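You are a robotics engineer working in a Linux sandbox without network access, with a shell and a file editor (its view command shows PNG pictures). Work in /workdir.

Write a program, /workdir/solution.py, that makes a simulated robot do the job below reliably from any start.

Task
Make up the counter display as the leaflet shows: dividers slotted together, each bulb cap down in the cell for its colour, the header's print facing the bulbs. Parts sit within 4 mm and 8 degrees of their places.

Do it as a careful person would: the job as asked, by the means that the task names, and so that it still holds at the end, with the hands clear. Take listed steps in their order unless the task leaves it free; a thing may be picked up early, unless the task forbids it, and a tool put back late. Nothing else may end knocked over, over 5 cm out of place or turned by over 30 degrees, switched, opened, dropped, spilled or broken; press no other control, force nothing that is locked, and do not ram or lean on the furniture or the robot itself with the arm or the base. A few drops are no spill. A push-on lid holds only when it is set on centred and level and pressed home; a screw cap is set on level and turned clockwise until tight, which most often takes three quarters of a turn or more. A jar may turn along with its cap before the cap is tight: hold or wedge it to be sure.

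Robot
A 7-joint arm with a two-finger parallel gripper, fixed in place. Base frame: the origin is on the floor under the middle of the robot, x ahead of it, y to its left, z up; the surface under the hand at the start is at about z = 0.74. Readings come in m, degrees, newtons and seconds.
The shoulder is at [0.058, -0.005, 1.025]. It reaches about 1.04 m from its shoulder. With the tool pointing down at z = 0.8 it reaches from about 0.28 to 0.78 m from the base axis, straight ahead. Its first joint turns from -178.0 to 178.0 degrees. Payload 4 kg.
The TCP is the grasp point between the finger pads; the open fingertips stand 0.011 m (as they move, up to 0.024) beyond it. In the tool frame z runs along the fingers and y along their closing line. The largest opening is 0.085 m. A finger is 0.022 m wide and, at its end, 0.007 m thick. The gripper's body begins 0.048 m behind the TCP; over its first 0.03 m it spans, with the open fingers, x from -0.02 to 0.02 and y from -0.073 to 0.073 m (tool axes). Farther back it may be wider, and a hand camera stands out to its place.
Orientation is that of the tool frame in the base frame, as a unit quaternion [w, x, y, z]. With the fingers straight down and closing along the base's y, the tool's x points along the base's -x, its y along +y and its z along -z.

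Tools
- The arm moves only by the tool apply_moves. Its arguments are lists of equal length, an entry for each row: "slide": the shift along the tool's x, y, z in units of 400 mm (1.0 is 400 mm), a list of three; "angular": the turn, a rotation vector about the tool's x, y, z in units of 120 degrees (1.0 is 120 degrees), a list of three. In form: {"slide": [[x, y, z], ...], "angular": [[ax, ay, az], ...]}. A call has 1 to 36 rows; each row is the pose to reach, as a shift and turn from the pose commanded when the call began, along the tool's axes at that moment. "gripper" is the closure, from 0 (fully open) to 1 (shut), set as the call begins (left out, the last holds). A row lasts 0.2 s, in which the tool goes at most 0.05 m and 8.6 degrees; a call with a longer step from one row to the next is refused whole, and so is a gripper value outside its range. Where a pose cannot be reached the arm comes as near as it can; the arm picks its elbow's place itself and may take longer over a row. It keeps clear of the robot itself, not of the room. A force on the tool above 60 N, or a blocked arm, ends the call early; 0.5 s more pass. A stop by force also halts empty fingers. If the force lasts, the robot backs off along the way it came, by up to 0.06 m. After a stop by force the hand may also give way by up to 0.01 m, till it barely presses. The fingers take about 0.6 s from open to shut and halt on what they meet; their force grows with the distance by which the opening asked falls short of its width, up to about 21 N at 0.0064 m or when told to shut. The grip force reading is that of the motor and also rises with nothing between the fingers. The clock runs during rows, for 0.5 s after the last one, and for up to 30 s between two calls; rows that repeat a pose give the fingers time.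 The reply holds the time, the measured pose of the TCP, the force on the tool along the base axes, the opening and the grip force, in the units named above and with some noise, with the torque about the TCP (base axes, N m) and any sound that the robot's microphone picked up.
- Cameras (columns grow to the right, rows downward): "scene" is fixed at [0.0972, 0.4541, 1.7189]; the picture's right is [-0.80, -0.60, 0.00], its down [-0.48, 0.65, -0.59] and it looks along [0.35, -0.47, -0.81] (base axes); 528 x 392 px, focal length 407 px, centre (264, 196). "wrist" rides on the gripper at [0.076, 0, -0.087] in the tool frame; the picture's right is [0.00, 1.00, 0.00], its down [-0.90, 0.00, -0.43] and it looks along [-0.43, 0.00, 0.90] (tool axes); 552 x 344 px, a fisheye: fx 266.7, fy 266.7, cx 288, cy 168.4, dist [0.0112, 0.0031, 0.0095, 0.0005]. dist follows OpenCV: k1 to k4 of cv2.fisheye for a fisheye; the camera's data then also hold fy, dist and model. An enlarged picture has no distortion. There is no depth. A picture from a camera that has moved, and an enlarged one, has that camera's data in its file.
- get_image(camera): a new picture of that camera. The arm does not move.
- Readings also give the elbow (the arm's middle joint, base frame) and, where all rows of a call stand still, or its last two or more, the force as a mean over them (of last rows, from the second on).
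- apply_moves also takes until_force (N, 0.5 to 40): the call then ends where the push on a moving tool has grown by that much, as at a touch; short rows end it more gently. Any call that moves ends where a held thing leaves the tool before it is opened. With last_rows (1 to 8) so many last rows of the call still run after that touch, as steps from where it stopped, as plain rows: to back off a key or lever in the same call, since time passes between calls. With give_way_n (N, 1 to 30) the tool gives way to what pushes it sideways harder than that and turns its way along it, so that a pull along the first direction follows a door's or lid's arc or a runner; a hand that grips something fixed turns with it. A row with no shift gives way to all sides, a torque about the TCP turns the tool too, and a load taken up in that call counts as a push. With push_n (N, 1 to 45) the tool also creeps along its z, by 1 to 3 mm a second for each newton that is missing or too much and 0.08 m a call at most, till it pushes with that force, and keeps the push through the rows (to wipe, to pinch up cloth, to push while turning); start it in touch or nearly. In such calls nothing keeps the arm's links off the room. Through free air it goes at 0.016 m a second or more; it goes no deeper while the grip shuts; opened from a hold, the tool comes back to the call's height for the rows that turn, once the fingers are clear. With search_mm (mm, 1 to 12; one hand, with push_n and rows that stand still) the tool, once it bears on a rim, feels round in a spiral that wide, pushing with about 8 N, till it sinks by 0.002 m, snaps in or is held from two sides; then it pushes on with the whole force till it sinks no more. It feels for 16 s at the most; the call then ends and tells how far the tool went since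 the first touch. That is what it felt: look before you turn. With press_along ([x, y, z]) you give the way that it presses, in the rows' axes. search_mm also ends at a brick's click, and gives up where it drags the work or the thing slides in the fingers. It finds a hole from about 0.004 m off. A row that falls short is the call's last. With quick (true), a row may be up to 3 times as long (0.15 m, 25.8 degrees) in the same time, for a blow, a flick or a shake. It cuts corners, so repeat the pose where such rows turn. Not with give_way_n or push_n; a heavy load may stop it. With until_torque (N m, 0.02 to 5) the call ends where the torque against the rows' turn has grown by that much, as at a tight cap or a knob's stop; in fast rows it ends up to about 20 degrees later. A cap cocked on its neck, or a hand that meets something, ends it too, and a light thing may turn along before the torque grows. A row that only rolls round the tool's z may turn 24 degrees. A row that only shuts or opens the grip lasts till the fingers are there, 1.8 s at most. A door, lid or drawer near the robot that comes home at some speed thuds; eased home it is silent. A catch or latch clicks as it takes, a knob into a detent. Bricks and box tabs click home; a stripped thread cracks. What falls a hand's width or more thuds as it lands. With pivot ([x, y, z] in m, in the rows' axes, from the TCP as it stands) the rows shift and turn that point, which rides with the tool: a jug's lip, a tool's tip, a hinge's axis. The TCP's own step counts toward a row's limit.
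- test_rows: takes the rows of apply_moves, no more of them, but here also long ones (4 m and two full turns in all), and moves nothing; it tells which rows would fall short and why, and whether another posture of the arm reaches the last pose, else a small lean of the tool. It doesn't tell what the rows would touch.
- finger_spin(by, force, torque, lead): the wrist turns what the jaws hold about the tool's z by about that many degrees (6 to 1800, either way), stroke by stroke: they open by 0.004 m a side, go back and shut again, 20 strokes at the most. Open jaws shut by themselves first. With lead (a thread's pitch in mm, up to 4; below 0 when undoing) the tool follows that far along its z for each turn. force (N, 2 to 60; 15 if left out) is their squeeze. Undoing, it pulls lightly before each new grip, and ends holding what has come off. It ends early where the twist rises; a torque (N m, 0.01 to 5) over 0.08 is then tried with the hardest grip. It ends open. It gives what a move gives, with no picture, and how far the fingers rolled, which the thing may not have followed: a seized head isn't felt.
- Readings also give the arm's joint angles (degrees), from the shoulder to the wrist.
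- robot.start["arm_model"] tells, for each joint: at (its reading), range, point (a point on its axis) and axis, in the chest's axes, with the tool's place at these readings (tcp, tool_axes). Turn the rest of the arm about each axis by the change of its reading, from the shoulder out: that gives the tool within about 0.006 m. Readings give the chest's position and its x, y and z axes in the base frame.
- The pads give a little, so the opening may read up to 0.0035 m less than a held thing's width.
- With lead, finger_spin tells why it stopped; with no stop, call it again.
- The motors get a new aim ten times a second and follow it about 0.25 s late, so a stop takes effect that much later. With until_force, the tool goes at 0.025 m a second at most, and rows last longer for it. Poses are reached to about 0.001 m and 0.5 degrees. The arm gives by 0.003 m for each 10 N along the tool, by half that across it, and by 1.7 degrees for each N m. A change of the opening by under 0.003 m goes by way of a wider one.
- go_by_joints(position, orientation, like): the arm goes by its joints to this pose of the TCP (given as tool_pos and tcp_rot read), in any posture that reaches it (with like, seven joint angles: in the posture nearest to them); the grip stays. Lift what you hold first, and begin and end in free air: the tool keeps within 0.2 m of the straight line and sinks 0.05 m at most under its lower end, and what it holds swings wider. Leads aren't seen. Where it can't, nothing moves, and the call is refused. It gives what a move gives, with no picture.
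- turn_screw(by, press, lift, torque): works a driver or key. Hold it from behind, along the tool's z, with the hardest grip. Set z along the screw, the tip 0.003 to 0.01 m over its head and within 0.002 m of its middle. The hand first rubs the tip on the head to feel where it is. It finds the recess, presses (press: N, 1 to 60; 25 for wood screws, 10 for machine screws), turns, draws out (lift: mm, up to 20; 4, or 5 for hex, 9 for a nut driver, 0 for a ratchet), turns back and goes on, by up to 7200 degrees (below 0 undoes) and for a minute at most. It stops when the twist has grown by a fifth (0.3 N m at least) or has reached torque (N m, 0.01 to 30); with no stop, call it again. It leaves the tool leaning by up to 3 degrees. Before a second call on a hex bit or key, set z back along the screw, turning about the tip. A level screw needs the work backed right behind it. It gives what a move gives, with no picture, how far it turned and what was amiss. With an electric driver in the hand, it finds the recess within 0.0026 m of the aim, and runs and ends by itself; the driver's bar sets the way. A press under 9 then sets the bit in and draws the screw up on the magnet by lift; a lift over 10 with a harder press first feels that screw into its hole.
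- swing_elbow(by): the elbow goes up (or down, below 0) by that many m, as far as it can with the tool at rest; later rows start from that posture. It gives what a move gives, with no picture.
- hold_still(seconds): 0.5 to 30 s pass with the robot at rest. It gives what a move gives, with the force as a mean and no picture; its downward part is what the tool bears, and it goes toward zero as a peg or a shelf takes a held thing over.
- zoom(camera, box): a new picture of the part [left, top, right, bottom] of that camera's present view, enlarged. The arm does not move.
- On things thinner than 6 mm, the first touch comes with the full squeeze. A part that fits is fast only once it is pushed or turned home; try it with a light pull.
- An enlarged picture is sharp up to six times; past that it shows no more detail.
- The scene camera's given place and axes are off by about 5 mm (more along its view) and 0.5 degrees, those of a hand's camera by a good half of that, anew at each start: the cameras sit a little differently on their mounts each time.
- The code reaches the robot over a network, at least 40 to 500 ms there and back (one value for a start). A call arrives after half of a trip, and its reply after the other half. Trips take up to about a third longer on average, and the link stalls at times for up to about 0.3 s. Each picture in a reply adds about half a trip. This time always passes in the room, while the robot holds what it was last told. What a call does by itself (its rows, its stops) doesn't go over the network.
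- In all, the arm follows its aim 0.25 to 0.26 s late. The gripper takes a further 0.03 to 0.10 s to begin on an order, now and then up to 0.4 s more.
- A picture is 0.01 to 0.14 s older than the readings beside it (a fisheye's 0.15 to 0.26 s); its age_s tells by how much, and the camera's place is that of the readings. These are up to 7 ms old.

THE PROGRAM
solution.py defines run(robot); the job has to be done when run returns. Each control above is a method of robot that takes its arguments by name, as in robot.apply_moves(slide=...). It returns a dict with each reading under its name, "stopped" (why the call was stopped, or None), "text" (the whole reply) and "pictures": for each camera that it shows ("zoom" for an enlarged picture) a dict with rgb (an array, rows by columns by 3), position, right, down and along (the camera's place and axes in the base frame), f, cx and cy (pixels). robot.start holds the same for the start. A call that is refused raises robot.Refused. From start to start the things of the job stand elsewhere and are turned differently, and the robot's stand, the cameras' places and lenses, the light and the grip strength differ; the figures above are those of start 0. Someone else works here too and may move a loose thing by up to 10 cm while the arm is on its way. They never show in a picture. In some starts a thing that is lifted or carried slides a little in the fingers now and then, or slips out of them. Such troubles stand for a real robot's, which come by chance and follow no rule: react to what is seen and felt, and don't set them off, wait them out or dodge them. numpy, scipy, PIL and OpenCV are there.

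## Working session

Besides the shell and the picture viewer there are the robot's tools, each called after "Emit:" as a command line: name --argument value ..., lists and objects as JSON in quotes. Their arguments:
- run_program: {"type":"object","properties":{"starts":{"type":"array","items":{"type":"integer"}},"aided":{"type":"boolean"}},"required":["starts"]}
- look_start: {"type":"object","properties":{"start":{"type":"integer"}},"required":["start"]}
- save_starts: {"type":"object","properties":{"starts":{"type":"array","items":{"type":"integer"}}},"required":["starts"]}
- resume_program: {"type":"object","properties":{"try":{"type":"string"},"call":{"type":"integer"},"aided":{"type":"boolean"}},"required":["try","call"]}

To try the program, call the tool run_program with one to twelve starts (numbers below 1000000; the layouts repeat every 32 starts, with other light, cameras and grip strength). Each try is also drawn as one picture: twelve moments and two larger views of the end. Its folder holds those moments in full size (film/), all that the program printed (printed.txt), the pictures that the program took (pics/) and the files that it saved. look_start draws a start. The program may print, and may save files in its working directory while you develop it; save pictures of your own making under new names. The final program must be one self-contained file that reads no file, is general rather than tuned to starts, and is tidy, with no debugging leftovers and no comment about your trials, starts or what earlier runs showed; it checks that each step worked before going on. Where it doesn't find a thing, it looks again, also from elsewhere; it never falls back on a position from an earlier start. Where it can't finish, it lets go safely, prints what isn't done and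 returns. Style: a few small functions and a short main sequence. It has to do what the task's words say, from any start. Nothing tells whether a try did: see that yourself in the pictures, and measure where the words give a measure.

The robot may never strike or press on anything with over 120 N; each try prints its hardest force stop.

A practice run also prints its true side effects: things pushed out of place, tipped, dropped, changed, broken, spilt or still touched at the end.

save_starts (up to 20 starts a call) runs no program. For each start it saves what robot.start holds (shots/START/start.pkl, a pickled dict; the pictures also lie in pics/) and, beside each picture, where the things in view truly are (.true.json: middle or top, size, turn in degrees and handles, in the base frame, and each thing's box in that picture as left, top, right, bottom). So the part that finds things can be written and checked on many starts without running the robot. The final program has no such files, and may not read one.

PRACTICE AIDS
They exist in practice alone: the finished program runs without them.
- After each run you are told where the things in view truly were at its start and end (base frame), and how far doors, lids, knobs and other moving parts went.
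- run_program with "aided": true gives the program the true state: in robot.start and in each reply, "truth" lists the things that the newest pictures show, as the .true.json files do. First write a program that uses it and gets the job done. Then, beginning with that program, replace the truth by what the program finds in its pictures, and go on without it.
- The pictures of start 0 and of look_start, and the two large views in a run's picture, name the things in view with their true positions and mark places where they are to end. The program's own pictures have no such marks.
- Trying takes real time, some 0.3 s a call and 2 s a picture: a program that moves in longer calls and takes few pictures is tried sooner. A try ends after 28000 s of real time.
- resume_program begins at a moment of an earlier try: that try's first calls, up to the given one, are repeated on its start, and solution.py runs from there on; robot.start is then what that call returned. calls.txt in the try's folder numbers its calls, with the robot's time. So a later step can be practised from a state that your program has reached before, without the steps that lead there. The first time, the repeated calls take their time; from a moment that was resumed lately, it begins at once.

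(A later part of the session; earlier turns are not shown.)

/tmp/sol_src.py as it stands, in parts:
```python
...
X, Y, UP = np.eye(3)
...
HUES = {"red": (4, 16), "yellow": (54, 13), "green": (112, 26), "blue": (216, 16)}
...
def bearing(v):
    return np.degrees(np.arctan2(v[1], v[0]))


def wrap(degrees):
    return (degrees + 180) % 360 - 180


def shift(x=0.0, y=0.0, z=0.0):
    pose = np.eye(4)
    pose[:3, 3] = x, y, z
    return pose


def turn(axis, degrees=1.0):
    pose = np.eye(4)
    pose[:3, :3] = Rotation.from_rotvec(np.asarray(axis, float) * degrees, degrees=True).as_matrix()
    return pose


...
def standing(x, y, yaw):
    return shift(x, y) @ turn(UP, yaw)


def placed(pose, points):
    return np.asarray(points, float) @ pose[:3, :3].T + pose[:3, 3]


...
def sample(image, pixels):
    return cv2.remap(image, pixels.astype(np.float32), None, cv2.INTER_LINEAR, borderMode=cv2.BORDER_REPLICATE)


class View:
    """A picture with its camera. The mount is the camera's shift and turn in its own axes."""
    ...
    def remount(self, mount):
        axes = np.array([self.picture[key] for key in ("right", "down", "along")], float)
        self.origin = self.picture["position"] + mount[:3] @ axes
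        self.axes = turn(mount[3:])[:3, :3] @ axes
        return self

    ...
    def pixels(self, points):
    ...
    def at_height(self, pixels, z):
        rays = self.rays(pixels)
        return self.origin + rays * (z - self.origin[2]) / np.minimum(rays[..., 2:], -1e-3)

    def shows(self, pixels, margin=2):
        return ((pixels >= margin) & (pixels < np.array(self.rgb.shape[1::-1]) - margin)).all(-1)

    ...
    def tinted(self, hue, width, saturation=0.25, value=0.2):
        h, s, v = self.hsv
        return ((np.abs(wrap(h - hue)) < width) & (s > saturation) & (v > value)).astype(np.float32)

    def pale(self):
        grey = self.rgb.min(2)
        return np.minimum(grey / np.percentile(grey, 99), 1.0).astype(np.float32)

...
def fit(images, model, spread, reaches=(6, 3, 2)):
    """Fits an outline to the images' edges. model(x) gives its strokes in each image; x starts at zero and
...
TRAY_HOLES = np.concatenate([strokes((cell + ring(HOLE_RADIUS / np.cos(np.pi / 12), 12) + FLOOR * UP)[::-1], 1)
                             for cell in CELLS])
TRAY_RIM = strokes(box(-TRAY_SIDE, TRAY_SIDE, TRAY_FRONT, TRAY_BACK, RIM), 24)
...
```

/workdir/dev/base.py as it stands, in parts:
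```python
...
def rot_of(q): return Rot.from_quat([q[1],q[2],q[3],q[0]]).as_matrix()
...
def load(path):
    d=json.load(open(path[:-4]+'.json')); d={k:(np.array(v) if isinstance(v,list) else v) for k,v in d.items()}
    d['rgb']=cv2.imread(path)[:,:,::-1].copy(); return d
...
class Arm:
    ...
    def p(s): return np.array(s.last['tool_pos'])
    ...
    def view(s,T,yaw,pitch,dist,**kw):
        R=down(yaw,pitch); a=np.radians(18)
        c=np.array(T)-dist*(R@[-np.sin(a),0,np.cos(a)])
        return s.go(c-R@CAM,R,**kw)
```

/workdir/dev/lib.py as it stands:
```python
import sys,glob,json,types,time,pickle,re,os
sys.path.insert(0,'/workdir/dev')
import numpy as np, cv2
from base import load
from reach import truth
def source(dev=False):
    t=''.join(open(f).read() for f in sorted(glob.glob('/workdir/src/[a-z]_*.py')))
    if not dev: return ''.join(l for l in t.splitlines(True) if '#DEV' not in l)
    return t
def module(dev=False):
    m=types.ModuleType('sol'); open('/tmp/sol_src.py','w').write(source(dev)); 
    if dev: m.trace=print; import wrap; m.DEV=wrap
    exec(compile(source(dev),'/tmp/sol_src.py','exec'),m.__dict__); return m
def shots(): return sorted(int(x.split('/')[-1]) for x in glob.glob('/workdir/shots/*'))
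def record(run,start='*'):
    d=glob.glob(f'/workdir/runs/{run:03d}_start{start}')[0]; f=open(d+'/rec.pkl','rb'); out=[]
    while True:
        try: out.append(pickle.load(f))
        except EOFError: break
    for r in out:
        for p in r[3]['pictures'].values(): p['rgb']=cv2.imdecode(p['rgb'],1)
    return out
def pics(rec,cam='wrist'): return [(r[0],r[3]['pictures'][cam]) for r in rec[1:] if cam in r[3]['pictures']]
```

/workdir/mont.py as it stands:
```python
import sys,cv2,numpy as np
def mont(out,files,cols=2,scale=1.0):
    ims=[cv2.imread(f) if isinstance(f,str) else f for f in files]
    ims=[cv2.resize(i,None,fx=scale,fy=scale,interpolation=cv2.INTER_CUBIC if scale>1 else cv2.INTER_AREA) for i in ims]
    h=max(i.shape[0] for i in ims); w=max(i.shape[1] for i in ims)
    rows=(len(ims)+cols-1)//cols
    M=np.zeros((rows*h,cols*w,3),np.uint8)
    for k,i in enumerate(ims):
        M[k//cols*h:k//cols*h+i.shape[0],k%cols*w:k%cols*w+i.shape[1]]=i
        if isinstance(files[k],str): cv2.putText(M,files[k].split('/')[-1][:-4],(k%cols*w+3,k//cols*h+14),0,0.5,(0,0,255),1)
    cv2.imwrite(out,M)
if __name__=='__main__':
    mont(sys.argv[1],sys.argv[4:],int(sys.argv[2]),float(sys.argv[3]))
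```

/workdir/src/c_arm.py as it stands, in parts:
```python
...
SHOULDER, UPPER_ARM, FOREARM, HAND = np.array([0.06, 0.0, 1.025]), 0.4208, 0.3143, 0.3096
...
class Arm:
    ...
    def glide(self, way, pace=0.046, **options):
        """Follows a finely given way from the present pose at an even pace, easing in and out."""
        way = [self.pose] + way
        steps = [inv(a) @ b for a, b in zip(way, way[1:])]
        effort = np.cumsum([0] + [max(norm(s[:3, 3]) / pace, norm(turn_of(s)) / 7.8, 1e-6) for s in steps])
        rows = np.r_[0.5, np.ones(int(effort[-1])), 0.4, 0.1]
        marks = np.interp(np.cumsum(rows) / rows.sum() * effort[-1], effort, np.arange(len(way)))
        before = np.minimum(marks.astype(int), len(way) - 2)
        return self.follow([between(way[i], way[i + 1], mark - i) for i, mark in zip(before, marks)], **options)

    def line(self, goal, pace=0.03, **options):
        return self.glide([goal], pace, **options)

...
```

View /workdir/v/m.png

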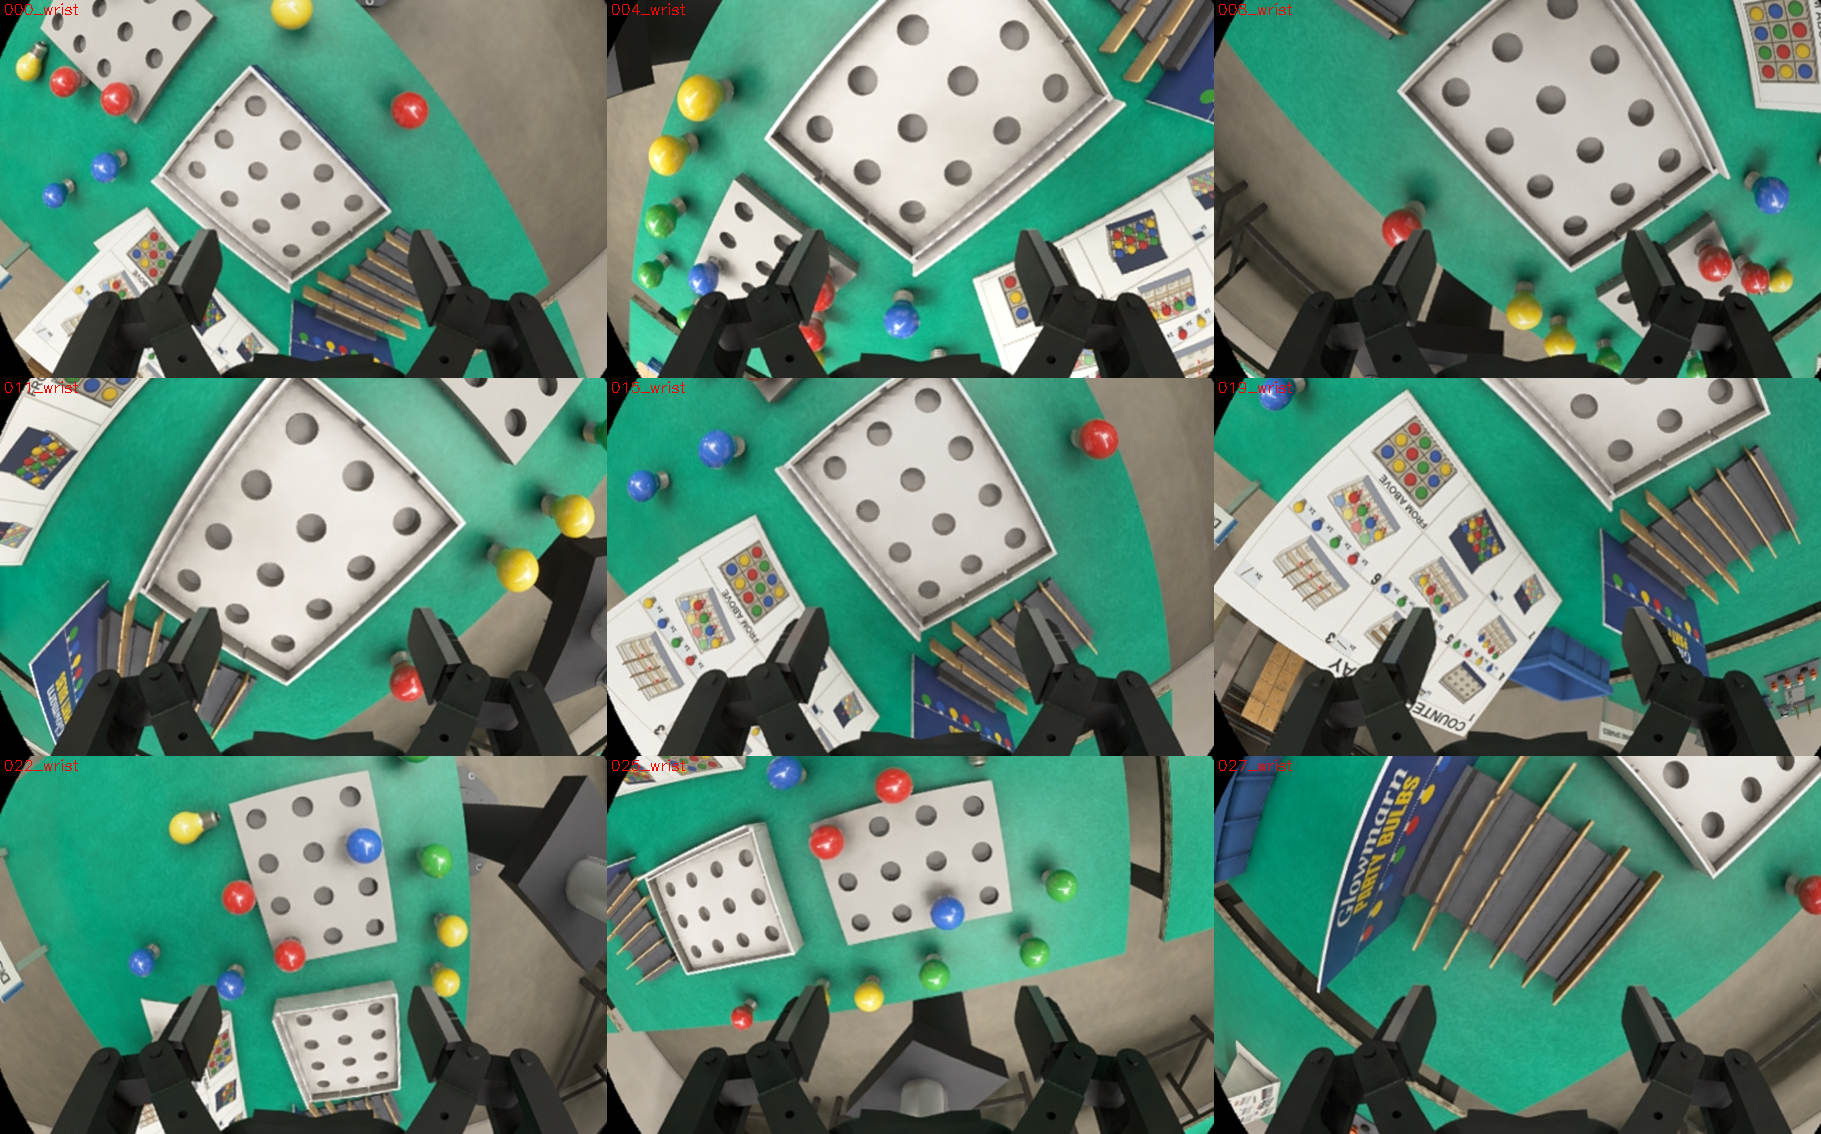

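Emit:
run_program --starts '[2,3,5,14,24]' --aided true

```text
start 2: the program ran to its end; ended at 30 s after 21 calls; force stops 0; side effects: none; picture: runs/011_start2/film.png
truly, at the start (base frame, m): display tray middle [0.367, 0.421, 0.769], turned -56.0 degrees; long divider middle [0.22, 0.688, 0.761], turned -36.0 degrees; long divider middle [0.244, 0.722, 0.761], turned -36.0 degrees; short divider middle [0.146, 0.586, 0.761], turned -36.0 degrees; short divider middle [0.17, 0.62, 0.761], turned -36.0 degrees; short divider middle [0.195, 0.654, 0.761], turned -36.0 degrees; header card middle [0.268, 0.754, 0.823], turned -36.0 degrees; yellow party bulb middle [0.59, 0.233, 0.78], turned -46.0 degrees; blue party bulb middle [0.459, 0.057, 0.776], turned 156.0 degrees; green party bulb middle [0.731, 0.051, 0.776], turned 134.0 degrees; red party bulb middle [0.529, 0.01, 0.776], turned -145.0 degrees; blue party bulb middle [0.615, 0.414, 0.776], turned 146.0 degrees; green party bulb middle [0.718, 0.257, 0.776], turned -157.0 degrees; red party bulb middle [0.267, 0.159, 0.776], turned -3.0 degrees; yellow party bulb middle [0.685, -0.016, 0.776], turned -31.0 degrees; green party bulb middle [0.376, 0.114, 0.776], turned -157.0 degrees
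truly, at the end (base frame, m): display tray middle [0.367, 0.421, 0.769], turned -56.0 degrees; long divider middle [0.22, 0.688, 0.761], turned -36.0 degrees; long divider middle [0.244, 0.722, 0.761], turned -36.0 degrees; short divider middle [0.146, 0.586, 0.761], turned -36.0 degrees; short divider middle [0.17, 0.62, 0.761], turned -36.0 degrees; short divider middle [0.195, 0.654, 0.761], turned -36.0 degrees; header card middle [0.268, 0.754, 0.823], turned -36.0 degrees; yellow party bulb middle [0.59, 0.233, 0.78], turned -46.0 degrees; blue party bulb middle [0.459, 0.057, 0.776], turned 156.0 degrees; green party bulb middle [0.731, 0.051, 0.776], turned 134.0 degrees; red party bulb middle [0.529, 0.01, 0.776], turned -145.0 degrees; blue party bulb middle [0.615, 0.414, 0.776], turned 146.0 degrees; green party bulb middle [0.718, 0.257, 0.776], turned -157.0 degrees; red party bulb middle [0.267, 0.159, 0.776], turned -3.0 degrees; yellow party bulb middle [0.685, -0.016, 0.776], turned -31.0 degrees; green party bulb middle [0.376, 0.114, 0.776], turned -157.0 degrees
calls 21 real s 33

start 3: the program ran to its end; ended at 29 s after 21 calls; force stops 0; side effects: none; picture: runs/011_start3/film.png
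truly, at the start (base frame, m): display tray middle [0.447, 0.044, 0.769], turned -7.0 degrees; long divider middle [0.508, 0.342, 0.761], turned -105.0 degrees; long divider middle [0.549, 0.331, 0.761], turned -105.0 degrees; short divider middle [0.387, 0.375, 0.761], turned -105.0 degrees; short divider middle [0.427, 0.364, 0.761], turned -105.0 degrees; short divider middle [0.468, 0.353, 0.761], turned -105.0 degrees; header card middle [0.587, 0.321, 0.823], turned -105.0 degrees; yellow party bulb middle [0.674, -0.347, 0.776], turned -21.0 degrees; blue party bulb middle [0.31, -0.255, 0.776], turned 46.0 degrees; green party bulb middle [0.523, -0.504, 0.776], turned -83.0 degrees; red party bulb middle [0.545, -0.168, 0.776], turned 2.0 degrees; blue party bulb middle [0.632, -0.196, 0.776], turned 166.0 degrees; green party bulb middle [0.419, -0.517, 0.776], turned -169.0 degrees; red party bulb middle [0.657, -0.443, 0.776], turned 70.0 degrees; yellow party bulb middle [0.354, -0.123, 0.776], turned 92.0 degrees; green party bulb middle [0.32, -0.35, 0.776], turned -72.0 degrees
truly, at the end (base frame, m): display tray middle [0.447, 0.044, 0.769], turned -7.0 degrees; long divider middle [0.508, 0.342, 0.761], turned -105.0 degrees; long divider middle [0.549, 0.331, 0.761], turned -105.0 degrees; short divider middle [0.387, 0.375, 0.761], turned -105.0 degrees; short divider middle [0.427, 0.364, 0.761], turned -105.0 degrees; short divider middle [0.468, 0.353, 0.761], turned -105.0 degrees; header card middle [0.587, 0.321, 0.823], turned -105.0 degrees; yellow party bulb middle [0.674, -0.347, 0.776], turned -21.0 degrees; blue party bulb middle [0.31, -0.255, 0.776], turned 46.0 degrees; green party bulb middle [0.523, -0.504, 0.776], turned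 -83.0 degrees; red party bulb middle [0.545, -0.168, 0.776], turned 2.0 degrees; blue party bulb middle [0.632, -0.196, 0.776], turned 166.0 degrees; green party bulb middle [0.419, -0.517, 0.776], turned -169.0 degrees; red party bulb middle [0.657, -0.443, 0.776], turned 70.0 degrees; yellow party bulb middle [0.354, -0.123, 0.776], turned 92.0 degrees; green party bulb middle [0.32, -0.35, 0.776], turned -72.0 degrees
calls 21 real s 31

start 5: the program ran to its end; ended at 33 s after 21 calls; force stops 0; side effects: none; picture: runs/011_start5/film.png
truly, at the start (base frame, m): display tray middle [0.461, 0.092, 0.769], turned -91.0 degrees; long divider middle [0.537, 0.397, 0.761], turned -87.0 degrees; long divider middle [0.579, 0.399, 0.761], turned -87.0 degrees; short divider middle [0.412, 0.39, 0.761], turned -87.0 degrees; short divider middle [0.454, 0.393, 0.761], turned -87.0 degrees; short divider middle [0.496, 0.395, 0.761], turned -87.0 degrees; header card middle [0.619, 0.401, 0.823], turned -87.0 degrees; yellow party bulb middle [0.745, -0.208, 0.776], turned 79.0 degrees; blue party bulb middle [0.324, -0.352, 0.776], turned 151.0 degrees; green party bulb middle [0.321, -0.251, 0.776], turned -60.0 degrees; red party bulb middle [0.642, 0.128, 0.776], turned 84.0 degrees; blue party bulb middle [0.475, -0.235, 0.78], turned -91.0 degrees; green party bulb middle [0.71, -0.313, 0.776], turned 20.0 degrees; red party bulb middle [0.371, -0.095, 0.776], turned 28.0 degrees; yellow party bulb middle [0.664, 0.0, 0.776], turned 142.0 degrees; green party bulb middle [0.627, -0.245, 0.776], turned 137.0 degrees
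truly, at the end (base frame, m): display tray middle [0.461, 0.092, 0.769], turned -91.0 degrees; long divider middle [0.537, 0.397, 0.761], turned -87.0 degrees; long divider middle [0.579, 0.399, 0.761], turned -87.0 degrees; short divider middle [0.412, 0.39, 0.761], turned -87.0 degrees; short divider middle [0.454, 0.393, 0.761], turned -87.0 degrees; short divider middle [0.496, 0.395, 0.761], turned -87.0 degrees; header card middle [0.619, 0.401, 0.823], turned -87.0 degrees; blue party bulb middle [0.324, -0.352, 0.776], turned 151.0 degrees; red party bulb middle [0.642, 0.128, 0.776], turned 84.0 degrees; red party bulb middle [0.371, -0.095, 0.776], turned 28.0 degrees; yellow party bulb middle [0.664, 0.0, 0.776], turned 142.0 degrees; red party bulb middle [0.294, 0.063, 0.776], turned 20.0 degrees; blue party bulb middle [0.296, -0.074, 0.776], turned -84.0 degrees; divider stand middle [0.516, 0.396, 0.755], turned -87.0 degrees
calls 21 real s 36

start 14: the program ran to its end; ended at 32 s after 21 calls; force stops 0; side effects: none; picture: runs/011_start14/film.png
truly, at the start (base frame, m): display tray middle [0.382, 0.456, 0.769], turned 45.0 degrees; long divider middle [0.166, 0.707, 0.761], turned -24.0 degrees; long divider middle [0.183, 0.745, 0.761], turned -24.0 degrees; short divider middle [0.116, 0.591, 0.761], turned -24.0 degrees; short divider middle [0.133, 0.63, 0.761], turned -24.0 degrees; short divider middle [0.15, 0.668, 0.761], turned -24.0 degrees; header card middle [0.199, 0.781, 0.823], turned -24.0 degrees; yellow party bulb middle [0.598, 0.312, 0.776], turned 72.0 degrees; blue party bulb middle [0.732, 0.099, 0.776], turned 112.0 degrees; green party bulb middle [0.726, 0.32, 0.776], turned 100.0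 degrees; red party bulb middle [0.665, -0.001, 0.776], turned -103.0 degrees; blue party bulb middle [0.573, 0.169, 0.78], turned -45.0 degrees; green party bulb middle [0.495, 0.058, 0.776], turned -51.0 degrees; red party bulb middle [0.158, 0.42, 0.776], turned -32.0 degrees; yellow party bulb middle [0.23, 0.295, 0.776], turned -20.0 degrees; green party bulb middle [0.406, 0.251, 0.776], turned -44.0 degrees
truly, at the end (base frame, m): display tray middle [0.382, 0.456, 0.769], turned 45.0 degrees; long divider middle [0.166, 0.707, 0.761], turned -24.0 degrees; long divider middle [0.183, 0.745, 0.761], turned -24.0 degrees; short divider middle [0.116, 0.591, 0.761], turned -24.0 degrees; short divider middle [0.133, 0.63, 0.761], turned -24.0 degrees; short divider middle [0.15, 0.668, 0.761], turned -24.0 degrees; header card middle [0.199, 0.781, 0.823], turned -24.0 degrees; yellow party bulb middle [0.598, 0.312, 0.776], turned 72.0 degrees; green party bulb middle [0.726, 0.32, 0.776], turned 100.0 degrees; red party bulb middle [0.665, -0.001, 0.776], turned -103.0 degrees; green party bulb middle [0.495, 0.058, 0.776], turned -51.0 degrees; red party bulb middle [0.158, 0.42, 0.776], turned -32.0 degrees; yellow party bulb middle [0.23, 0.295, 0.776], turned -20.0 degrees; green party bulb middle [0.406, 0.251, 0.776], turned -44.0 degrees; yellow party bulb middle [0.413, 0.081, 0.776], turned -36.0 degrees; blue party bulb middle [0.3, 0.261, 0.776], turned -48.0 degrees
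calls 21 real s 29

start 24: the program ran to its end; ended at 33 s after 21 calls; force stops 0; side effects: none; picture: runs/011_start24/film.png
truly, at the start (base frame, m): display tray middle [0.303, 0.515, 0.769], turned -45.0 degrees; long divider middle [0.045, 0.735, 0.761], turned -30.0 degrees; long divider middle [0.066, 0.772, 0.761], turned -30.0 degrees; short divider middle [-0.019, 0.626, 0.761], turned -30.0 degrees; short divider middle [0.003, 0.663, 0.761], turned -30.0 degrees; short divider middle [0.024, 0.699, 0.761], turned -30.0 degrees; header card middle [0.086, 0.806, 0.823], turned -30.0 degrees; yellow party bulb middle [0.715, 0.412, 0.776], turned 109.0 degrees; blue party bulb middle [0.381, 0.238, 0.776], turned -25.0 degrees; green party bulb middle [0.53, 0.572, 0.776], turned 18.0 degrees; red party bulb middle [0.625, 0.275, 0.78], turned -49.0 degrees; blue party bulb middle [0.619, 0.446, 0.776], turned -131.0 degrees; green party bulb middle [0.561, 0.493, 0.776], turned -38.0 degrees; red party bulb middle [0.447, 0.153, 0.776], turned -166.0 degrees; yellow party bulb middle [0.159, 0.441, 0.776], turned 141.0 degrees; green party bulb middle [0.677, 0.33, 0.776], turned 124.0 degrees
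truly, at the end (base frame, m): display tray middle [0.303, 0.515, 0.769], turned -45.0 degrees; long divider middle [0.045, 0.735, 0.761], turned -30.0 degrees; long divider middle [0.066, 0.772, 0.761], turned -30.0 degrees; short divider middle [-0.019, 0.626, 0.761], turned -30.0 degrees; short divider middle [0.003, 0.663, 0.761], turned -30.0 degrees; short divider middle [0.024, 0.699, 0.761], turned -30.0 degrees; header card middle [0.086, 0.806, 0.823], turned -30.0 degrees; yellow party bulb middle [0.715, 0.412, 0.776], turned 109.0 degrees; blue party bulb middle [0.381, 0.238, 0.776], turned -25.0 degrees; green party bulb middle [0.53, 0.572, 0.776], turned 18.0 degrees; red party bulb middle [0.625, 0.275, 0.78], turned -49.0 degrees; blue party bulb middle [0.619, 0.446, 0.776], turned -131.0 degrees; green party bulb middle [0.561, 0.493, 0.776], turned -38.0 degrees; red party bulb middle [0.447, 0.153, 0.776], turned -166.0 degrees; yellow party bulb middle [0.159, 0.441, 0.776], turned 141.0 degrees; green party bulb middle [0.677, 0.33, 0.776], turned 124.0 degrees
calls 21 real s 34
```

```bash
cd /workdir; cat > dev/t_a.py <<'E'
from lib import *
from base import rot_of
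S=module()
for run,s in [(10,1)]+[(11,s) for s in (2,3,5,14,24)]:
    R=record(run,s); out=[]
    for i,r in enumerate(R):
        if r[1]=='zoom':
            m,w,z=R[i-2][3],R[i-1][3]['pictures']['wrist'],r[3]['pictures']['zoom']
            c=np.array(m['tool_pos'])+rot_of(m['tcp_rot'])@[0.0762,0,-0.0865]
            out.append('%.1f/%.1f age %.2f'%(1000*np.linalg.norm(c-w['position']),1000*np.linalg.norm(np.array(w['position'])-z['position']),w['age_s']))
    print(s,out)
E
python dev/t_a.py
```

```text
1 ['0.6/0.2 age 0.22', '0.7/0.4 age 0.20', '0.1/0.1 age 0.20', '0.3/0.1 age 0.22', '0.5/0.1 age 0.21']
2 ['0.7/0.2 age 0.24', '1.0/0.1 age 0.23', '0.7/0.1 age 0.25', '0.3/0.1 age 0.24', '0.6/1.2 age 0.22']
3 ['0.9/0.2 age 0.21', '0.6/0.1 age 0.21', '0.7/0.1 age 0.22', '0.6/0.1 age 0.24', '0.5/0.1 age 0.22']
5 ['0.7/0.2 age 0.19', '0.3/0.2 age 0.19', '0.7/0.1 age 0.17', '0.6/0.0 age 0.18', '0.7/0.1 age 0.18']
14 ['0.7/0.2 age 0.16', '0.6/0.2 age 0.16', '0.4/0.2 age 0.18', '0.3/0.1 age 0.18', '0.9/0.2 age 0.17']
24 ['0.7/0.2 age 0.17', '0.6/0.4 age 0.17', '0.9/0.1 age 0.18', '0.5/0.2 age 0.17', '0.7/0.2 age 0.17']
```

```bash
cd /workdir; sed -i 's/rows = np.r_\[0.5, np.ones(int(effort\[-1\])), 0.4, 0.1\]/rows = np.r_[0.5, np.ones(int(effort[-1])), 0.5, 0.1, 0.0]/' src/c_arm.py; cat > dev/t_a.py <<'E'
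from lib import *
S=module(); globals().update({k:v for k,v in vars(S).items() if not k.startswith('__') and k!='truth'})
outline=np.r_[TRAY_HOLES,TRAY_RIM]
def cal(views,tray):
    def model(x):
        P=placed(tray@standing(*x[:3]),outline); return [v.remount(x[3:]).pixels(P) for v in views]
    x,ok=fit([v.pale() for v in views],model,np.r_[.01,.01,5,.004,.004,.004,.4,.4,.4],(10,5,2,2))
    ok=ok.reshape(len(views),-1); P=model(x); sh=np.array([v.shows(p[:,0])&(p[:,0,1]<(205 if 'dist' in v.picture and v.picture.get('model') else 460)) for v,p in zip(views,P)])
    n=len(TRAY_HOLES)
    return tray@standing(*x[:3]),x[3:],(ok&sh)[:,:n].sum()/sh[:,:n].sum(),[(ok&sh)[:,n+24*k:n+24*k+24].sum()/max(1,sh[:,n+24*k:n+24*k+24].sum()) for k in range(4)]
M={}
for run,s in [(10,1)]+[(11,s) for s in (2,3,5,14,24)]:
    R=record(run,s); t=[t for t in R[0][3]['truth'] if 'tray' in t['name']][0]; T=standing(*t['centre'][:2],t['yaw'])@shift(0,-0.0039)
    for cam in ('wrist','zoom'):
        V=[View(p) for n,p in pics(R,cam)[:4]]; t0=time.time()
        P,m,h,r=cal(V,T); e=inv(T)@P
        # single views with this mount
        d=[]
        for v in V:
            v.remount(m); x,ok=fit([v.pale()],lambda x:[v.pixels(placed(P@standing(*x),outline))],np.r_[.01,.01,5]); d.append(np.hypot(*x[:2])*1000)
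        print(s,cam,(e[:2,3]*1000).round(2),round(bearing(e[:,0]),2),(m[:3]*1000).round(2),m[3:].round(2),round(h,2),np.round(r,2),np.round(d,2),round(time.time()-t0,1))
        M[s,cam]=m
    print('   flipped',*[np.round(a,2) for a in cal([View(p) for n,p in pics(R)[:1]],T@turn(UP,180))[2:]],'right',*[np.round(a,2) for a in cal([View(p) for n,p in pics(R)[:1]],T)[2:]])
pickle.dump(M,open('/workdir/v/mounts.pkl','wb'))
E
python dev/t_a.py
```

```text
1 wrist [-0.71 -0.02] 0.36 [ 1.5   1.33 -3.79] [-0.31  0.04  0.24] 1.0 [0.73 1.   1.   1.  ] [0.13 0.13 0.06 0.02] 0.6
1 zoom [-0.71  0.05] 0.03 [ 1.17  0.11 -4.21] [-0.11  0.12 -0.08] 1.0 [0. 1. 1. 1.] [0.07 0.07 0.03 0.03] 0.6
   flipped 1.0 [0.94 1.   0.   0.94] right 1.0 [1. 1. 1. 1.]
2 wrist [0.63 0.37] -0.43 [2.2  2.48 0.63] [-0.19  0.55 -0.53] 1.0 [0.75 1.   1.   1.  ] [0.13 0.12 0.04 0.06] 0.7
2 zoom [0.57 0.54] 0.22 [ 0.67  1.98 -0.27] [-0.09  0.13  0.01] 1.0 [0.   1.   1.   0.98] [0.13 0.15 0.06 0.14] 0.6
   flipped 1.0 [0.93 1.   0.   0.91] right 1.0 [1. 1. 1. 1.]
3 wrist [-0.32  0.18] 0.27 [-0.53  3.07  2.03] [-0.37  0.4  -0.12] 1.0 [0.67 1.   1.   1.  ] [0.18 0.07 0.11 0.39] 0.7
3 zoom [-0.32  0.33] 0.17 [-1.26  2.44  1.64] [-0.24  0.35 -0.24] 1.0 [0.21 1.   1.   1.  ] [0.09 0.04 0.07 0.28] 0.7
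   flipped 1.0 [1.   0.94 0.08 1.  ] right 1.0 [0.62 1.   1.   1.  ]
5 wrist [0.02 0.05] -0.48 [-0.79  0.53  0.39] [0.01 0.14 0.04] 1.0 [0.86 1.   1.   1.  ] [0.03 0.11 0.13 0.14] 0.7
5 zoom [-0.05  0.13] -0.49 [-0.99  0.24  0.06] [0.05 0.14 0.01] 1.0 [0. 1. 1. 1.] [0.07 0.11 0.1  0.11] 0.6
   flipped 1.0 [0.94 1.   0.   0.92] right 1.0 [1. 1. 1. 1.]
14 wrist [-0.21 -0.01] 0.32 [0.23 3.09 1.44] [-0.27  0.07 -0.08] 1.0 [0.95 1.   1.   1.  ] [0.13 0.09 0.06 0.15] 0.6
14 zoom [-0.22  0.17] 0.3 [0.26 2.46 1.1 ] [-0.17  0.1  -0.09] 1.0 [0. 1. 1. 1.] [0.25 0.18 0.05 0.15] 0.6
   flipped 1.0 [0.92 0.94 0.   1.  ] right 1.0 [0.89 1.   1.   1.  ]
24 wrist [-0.22  0.88] 0.14 [ 0.59  1.15 -2.78] [ 0.06 -0.03 -0.11] 1.0 [0.94 1.   1.   1.  ] [0.04 0.07 0.08 0.07] 0.6
24 zoom [-0.23  0.97] 0.06 [ 0.26  1.14 -3.05] [ 0.06 -0.04 -0.2 ] 1.0 [0. 1. 1. 1.] [0.06 0.06 0.04 0.04] 0.6
   flipped 1.0 [0.94 1.   0.   0.92] right 1.0 [1. 1. 1. 1.]
```

```bash
cd /workdir; cat > dev/t_a.py <<'E'
from lib import *
S=module(); globals().update({k:v for k,v in vars(S).items() if not k.startswith('__') and k!='truth'})
M=pickle.load(open('/workdir/v/mounts.pkl','rb'))
def discs(view):
    out=[]
    for colour,hue in HUES.items():
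        mask=view.tinted(*hue,0.35,0.3).astype(np.uint8)
        _,_,stats,centres=cv2.connectedComponentsWithStats(mask,connectivity=4)
        out+=[(colour,c) for (_,_,w,h,area),c in zip(stats[1:],centres[1:]) if 20<area<900 and area>0.55*w*h]
    return [c for c,_ in out],np.array([c for _,c in out]).reshape(-1,2)
def plan(p=0.0215,z=0.778,lean=25): return np.array([placed(shift(0,0,z)@turn(X,-lean),[(c-1.5)*p,0,(1-r)*p]) for r in range(3) for c in range(4)])
def read(view,PLAN):
    colours,spots=discs(view); ends=view.at_height(spots,PLAN[0,2]); best=None
    for a,b in itertools.permutations(ends,2):
        if abs(norm(b-a)-norm(PLAN[3]-PLAN[0]))>0.008: continue
        L=standing(*(a+b)[:2]/2,bearing(b-a))@shift(0,-PLAN[0,1])
        if L[:2,1]@(L[:2,3]-SHOULDER[:2])<0: continue
        px=view.pixels(placed(L,PLAN)); d=norm(px[:,None]-spots,axis=-1); e=d.min(1).max()/norm(px[1]-px[0])
        if best is None or e<best[0]: best=(e,L,d.argmin(1))
    if best and best[0]<0.4: return best[0],best[1],''.join(colours[i][0] for i in best[2]),spots[best[2]]
ims=[]
for run,s in [(10,1)]+[(11,s) for s in (2,3,5,14,24)]:
    R=record(run,s); got=[]
    for cam in ('wrist','zoom'):
        for n,p in pics(R,cam):
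            v=View(p,M[s,'wrist']); r=read(v,plan())
            if r: got.append((n,v,r))
    print(s,[(n,round(r[0],2),r[2]) for n,v,r in got])
    if len(got)<2: continue
    L=got[0][2][1]
    f=lambda x:np.concatenate([(v.pixels(placed(L@standing(*x[:3]),plan(*x[3:])))-r[3]).ravel() for n,v,r in got])
    o=least_squares(f,[0,0,0,.0215,.778,25],x_scale=[.001,.001,1,.001,.001,1],loss='soft_l1'); L=L@standing(*o.x[:3]); print('  ',o.x[3:],np.abs(o.fun).mean().round(2),'r',norm(L[:2,3]-SHOULDER[:2]).round(3))
    t=[t for t in R[0][3]['truth'] if 'tray' in t['name']][0]; print('   tray in leaflet',placed(inv(L),t['centre']).round(3),wrap(t['yaw']-bearing(L[:,0])).round(0))
    for v in (View(pics(R)[4][1],M[s,'wrist']),View(R[0][3]['pictures']['scene'])):
        a,b=np.meshgrid(np.arange(-.42,.12,.001),np.arange(.34,-.08,-.001))
        P=placed(L@shift(0,0,o.x[4])@turn(X,-o.x[5]),np.dstack([a,0*a,b])); im=(sample(v.rgb,v.pixels(P))[...,::-1]*255).astype(np.uint8).copy()
        for k in range(20,540,50): cv2.line(im,(k,0),(k,8),(0,0,255))
        for k in range(40,420,50): cv2.line(im,(0,k),(8,k),(0,0,255))
        ims.append(im)
import mont; mont.mont('/workdir/v/m.png',ims[:8],4,0.9)
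E
python dev/t_a.py
```

```text
1 [(6, np.float64(0.07), 'grybbgryybgr'), (12, np.float64(0.07), 'grybbgryybgr'), (15, np.float64(0.08), 'grybbgryybgr'), (16, np.float64(0.1), 'grybbgryybgr')]
   [ 0.0211  0.7836 29.9558] 0.27 r 0.758
   tray in leaflet [ 0.012 -0.236  0.769] 15.0
2 [(14, np.float64(0.12), 'grybbgryybgr')]
3 [(11, np.float64(0.14), 'grybbgryybgr'), (14, np.float64(0.14), 'grybbgryybgr')]
   [ 0.0203  0.7943 30.5654] 0.1 r 0.73
   tray in leaflet [-0.275 -0.268  0.769] 70.0
5 [(11, np.float64(0.1), 'grybbgryybgr'), (14, np.float64(0.1), 'grybbgryybgr')]
   [ 0.0208  0.7886 29.9446] 0.09 r 0.73
   tray in leaflet [-0.211 -0.302  0.769] -8.0
14 [(2, np.float64(0.1), 'grybbgryybgr'), (5, np.float64(0.12), 'grybbgryybgr'), (11, np.float64(0.08), 'grybbgryybgr'), (14, np.float64(0.1), 'grybbgryybgr')]
   [ 0.021   0.7845 29.7819] 0.19 r 0.747
   tray in leaflet [-0.126 -0.229  0.769] 103.0
24 [(11, np.float64(0.1), 'grybbgryybgr'), (14, np.float64(0.11), 'grybbgryybgr'), (17, np.float64(0.08), 'grybbgryybgr')]
   [ 0.0211  0.7834 30.0536] 0.23 r 0.822
   tray in leaflet [-0.207 -0.284  0.769] -1.0
```

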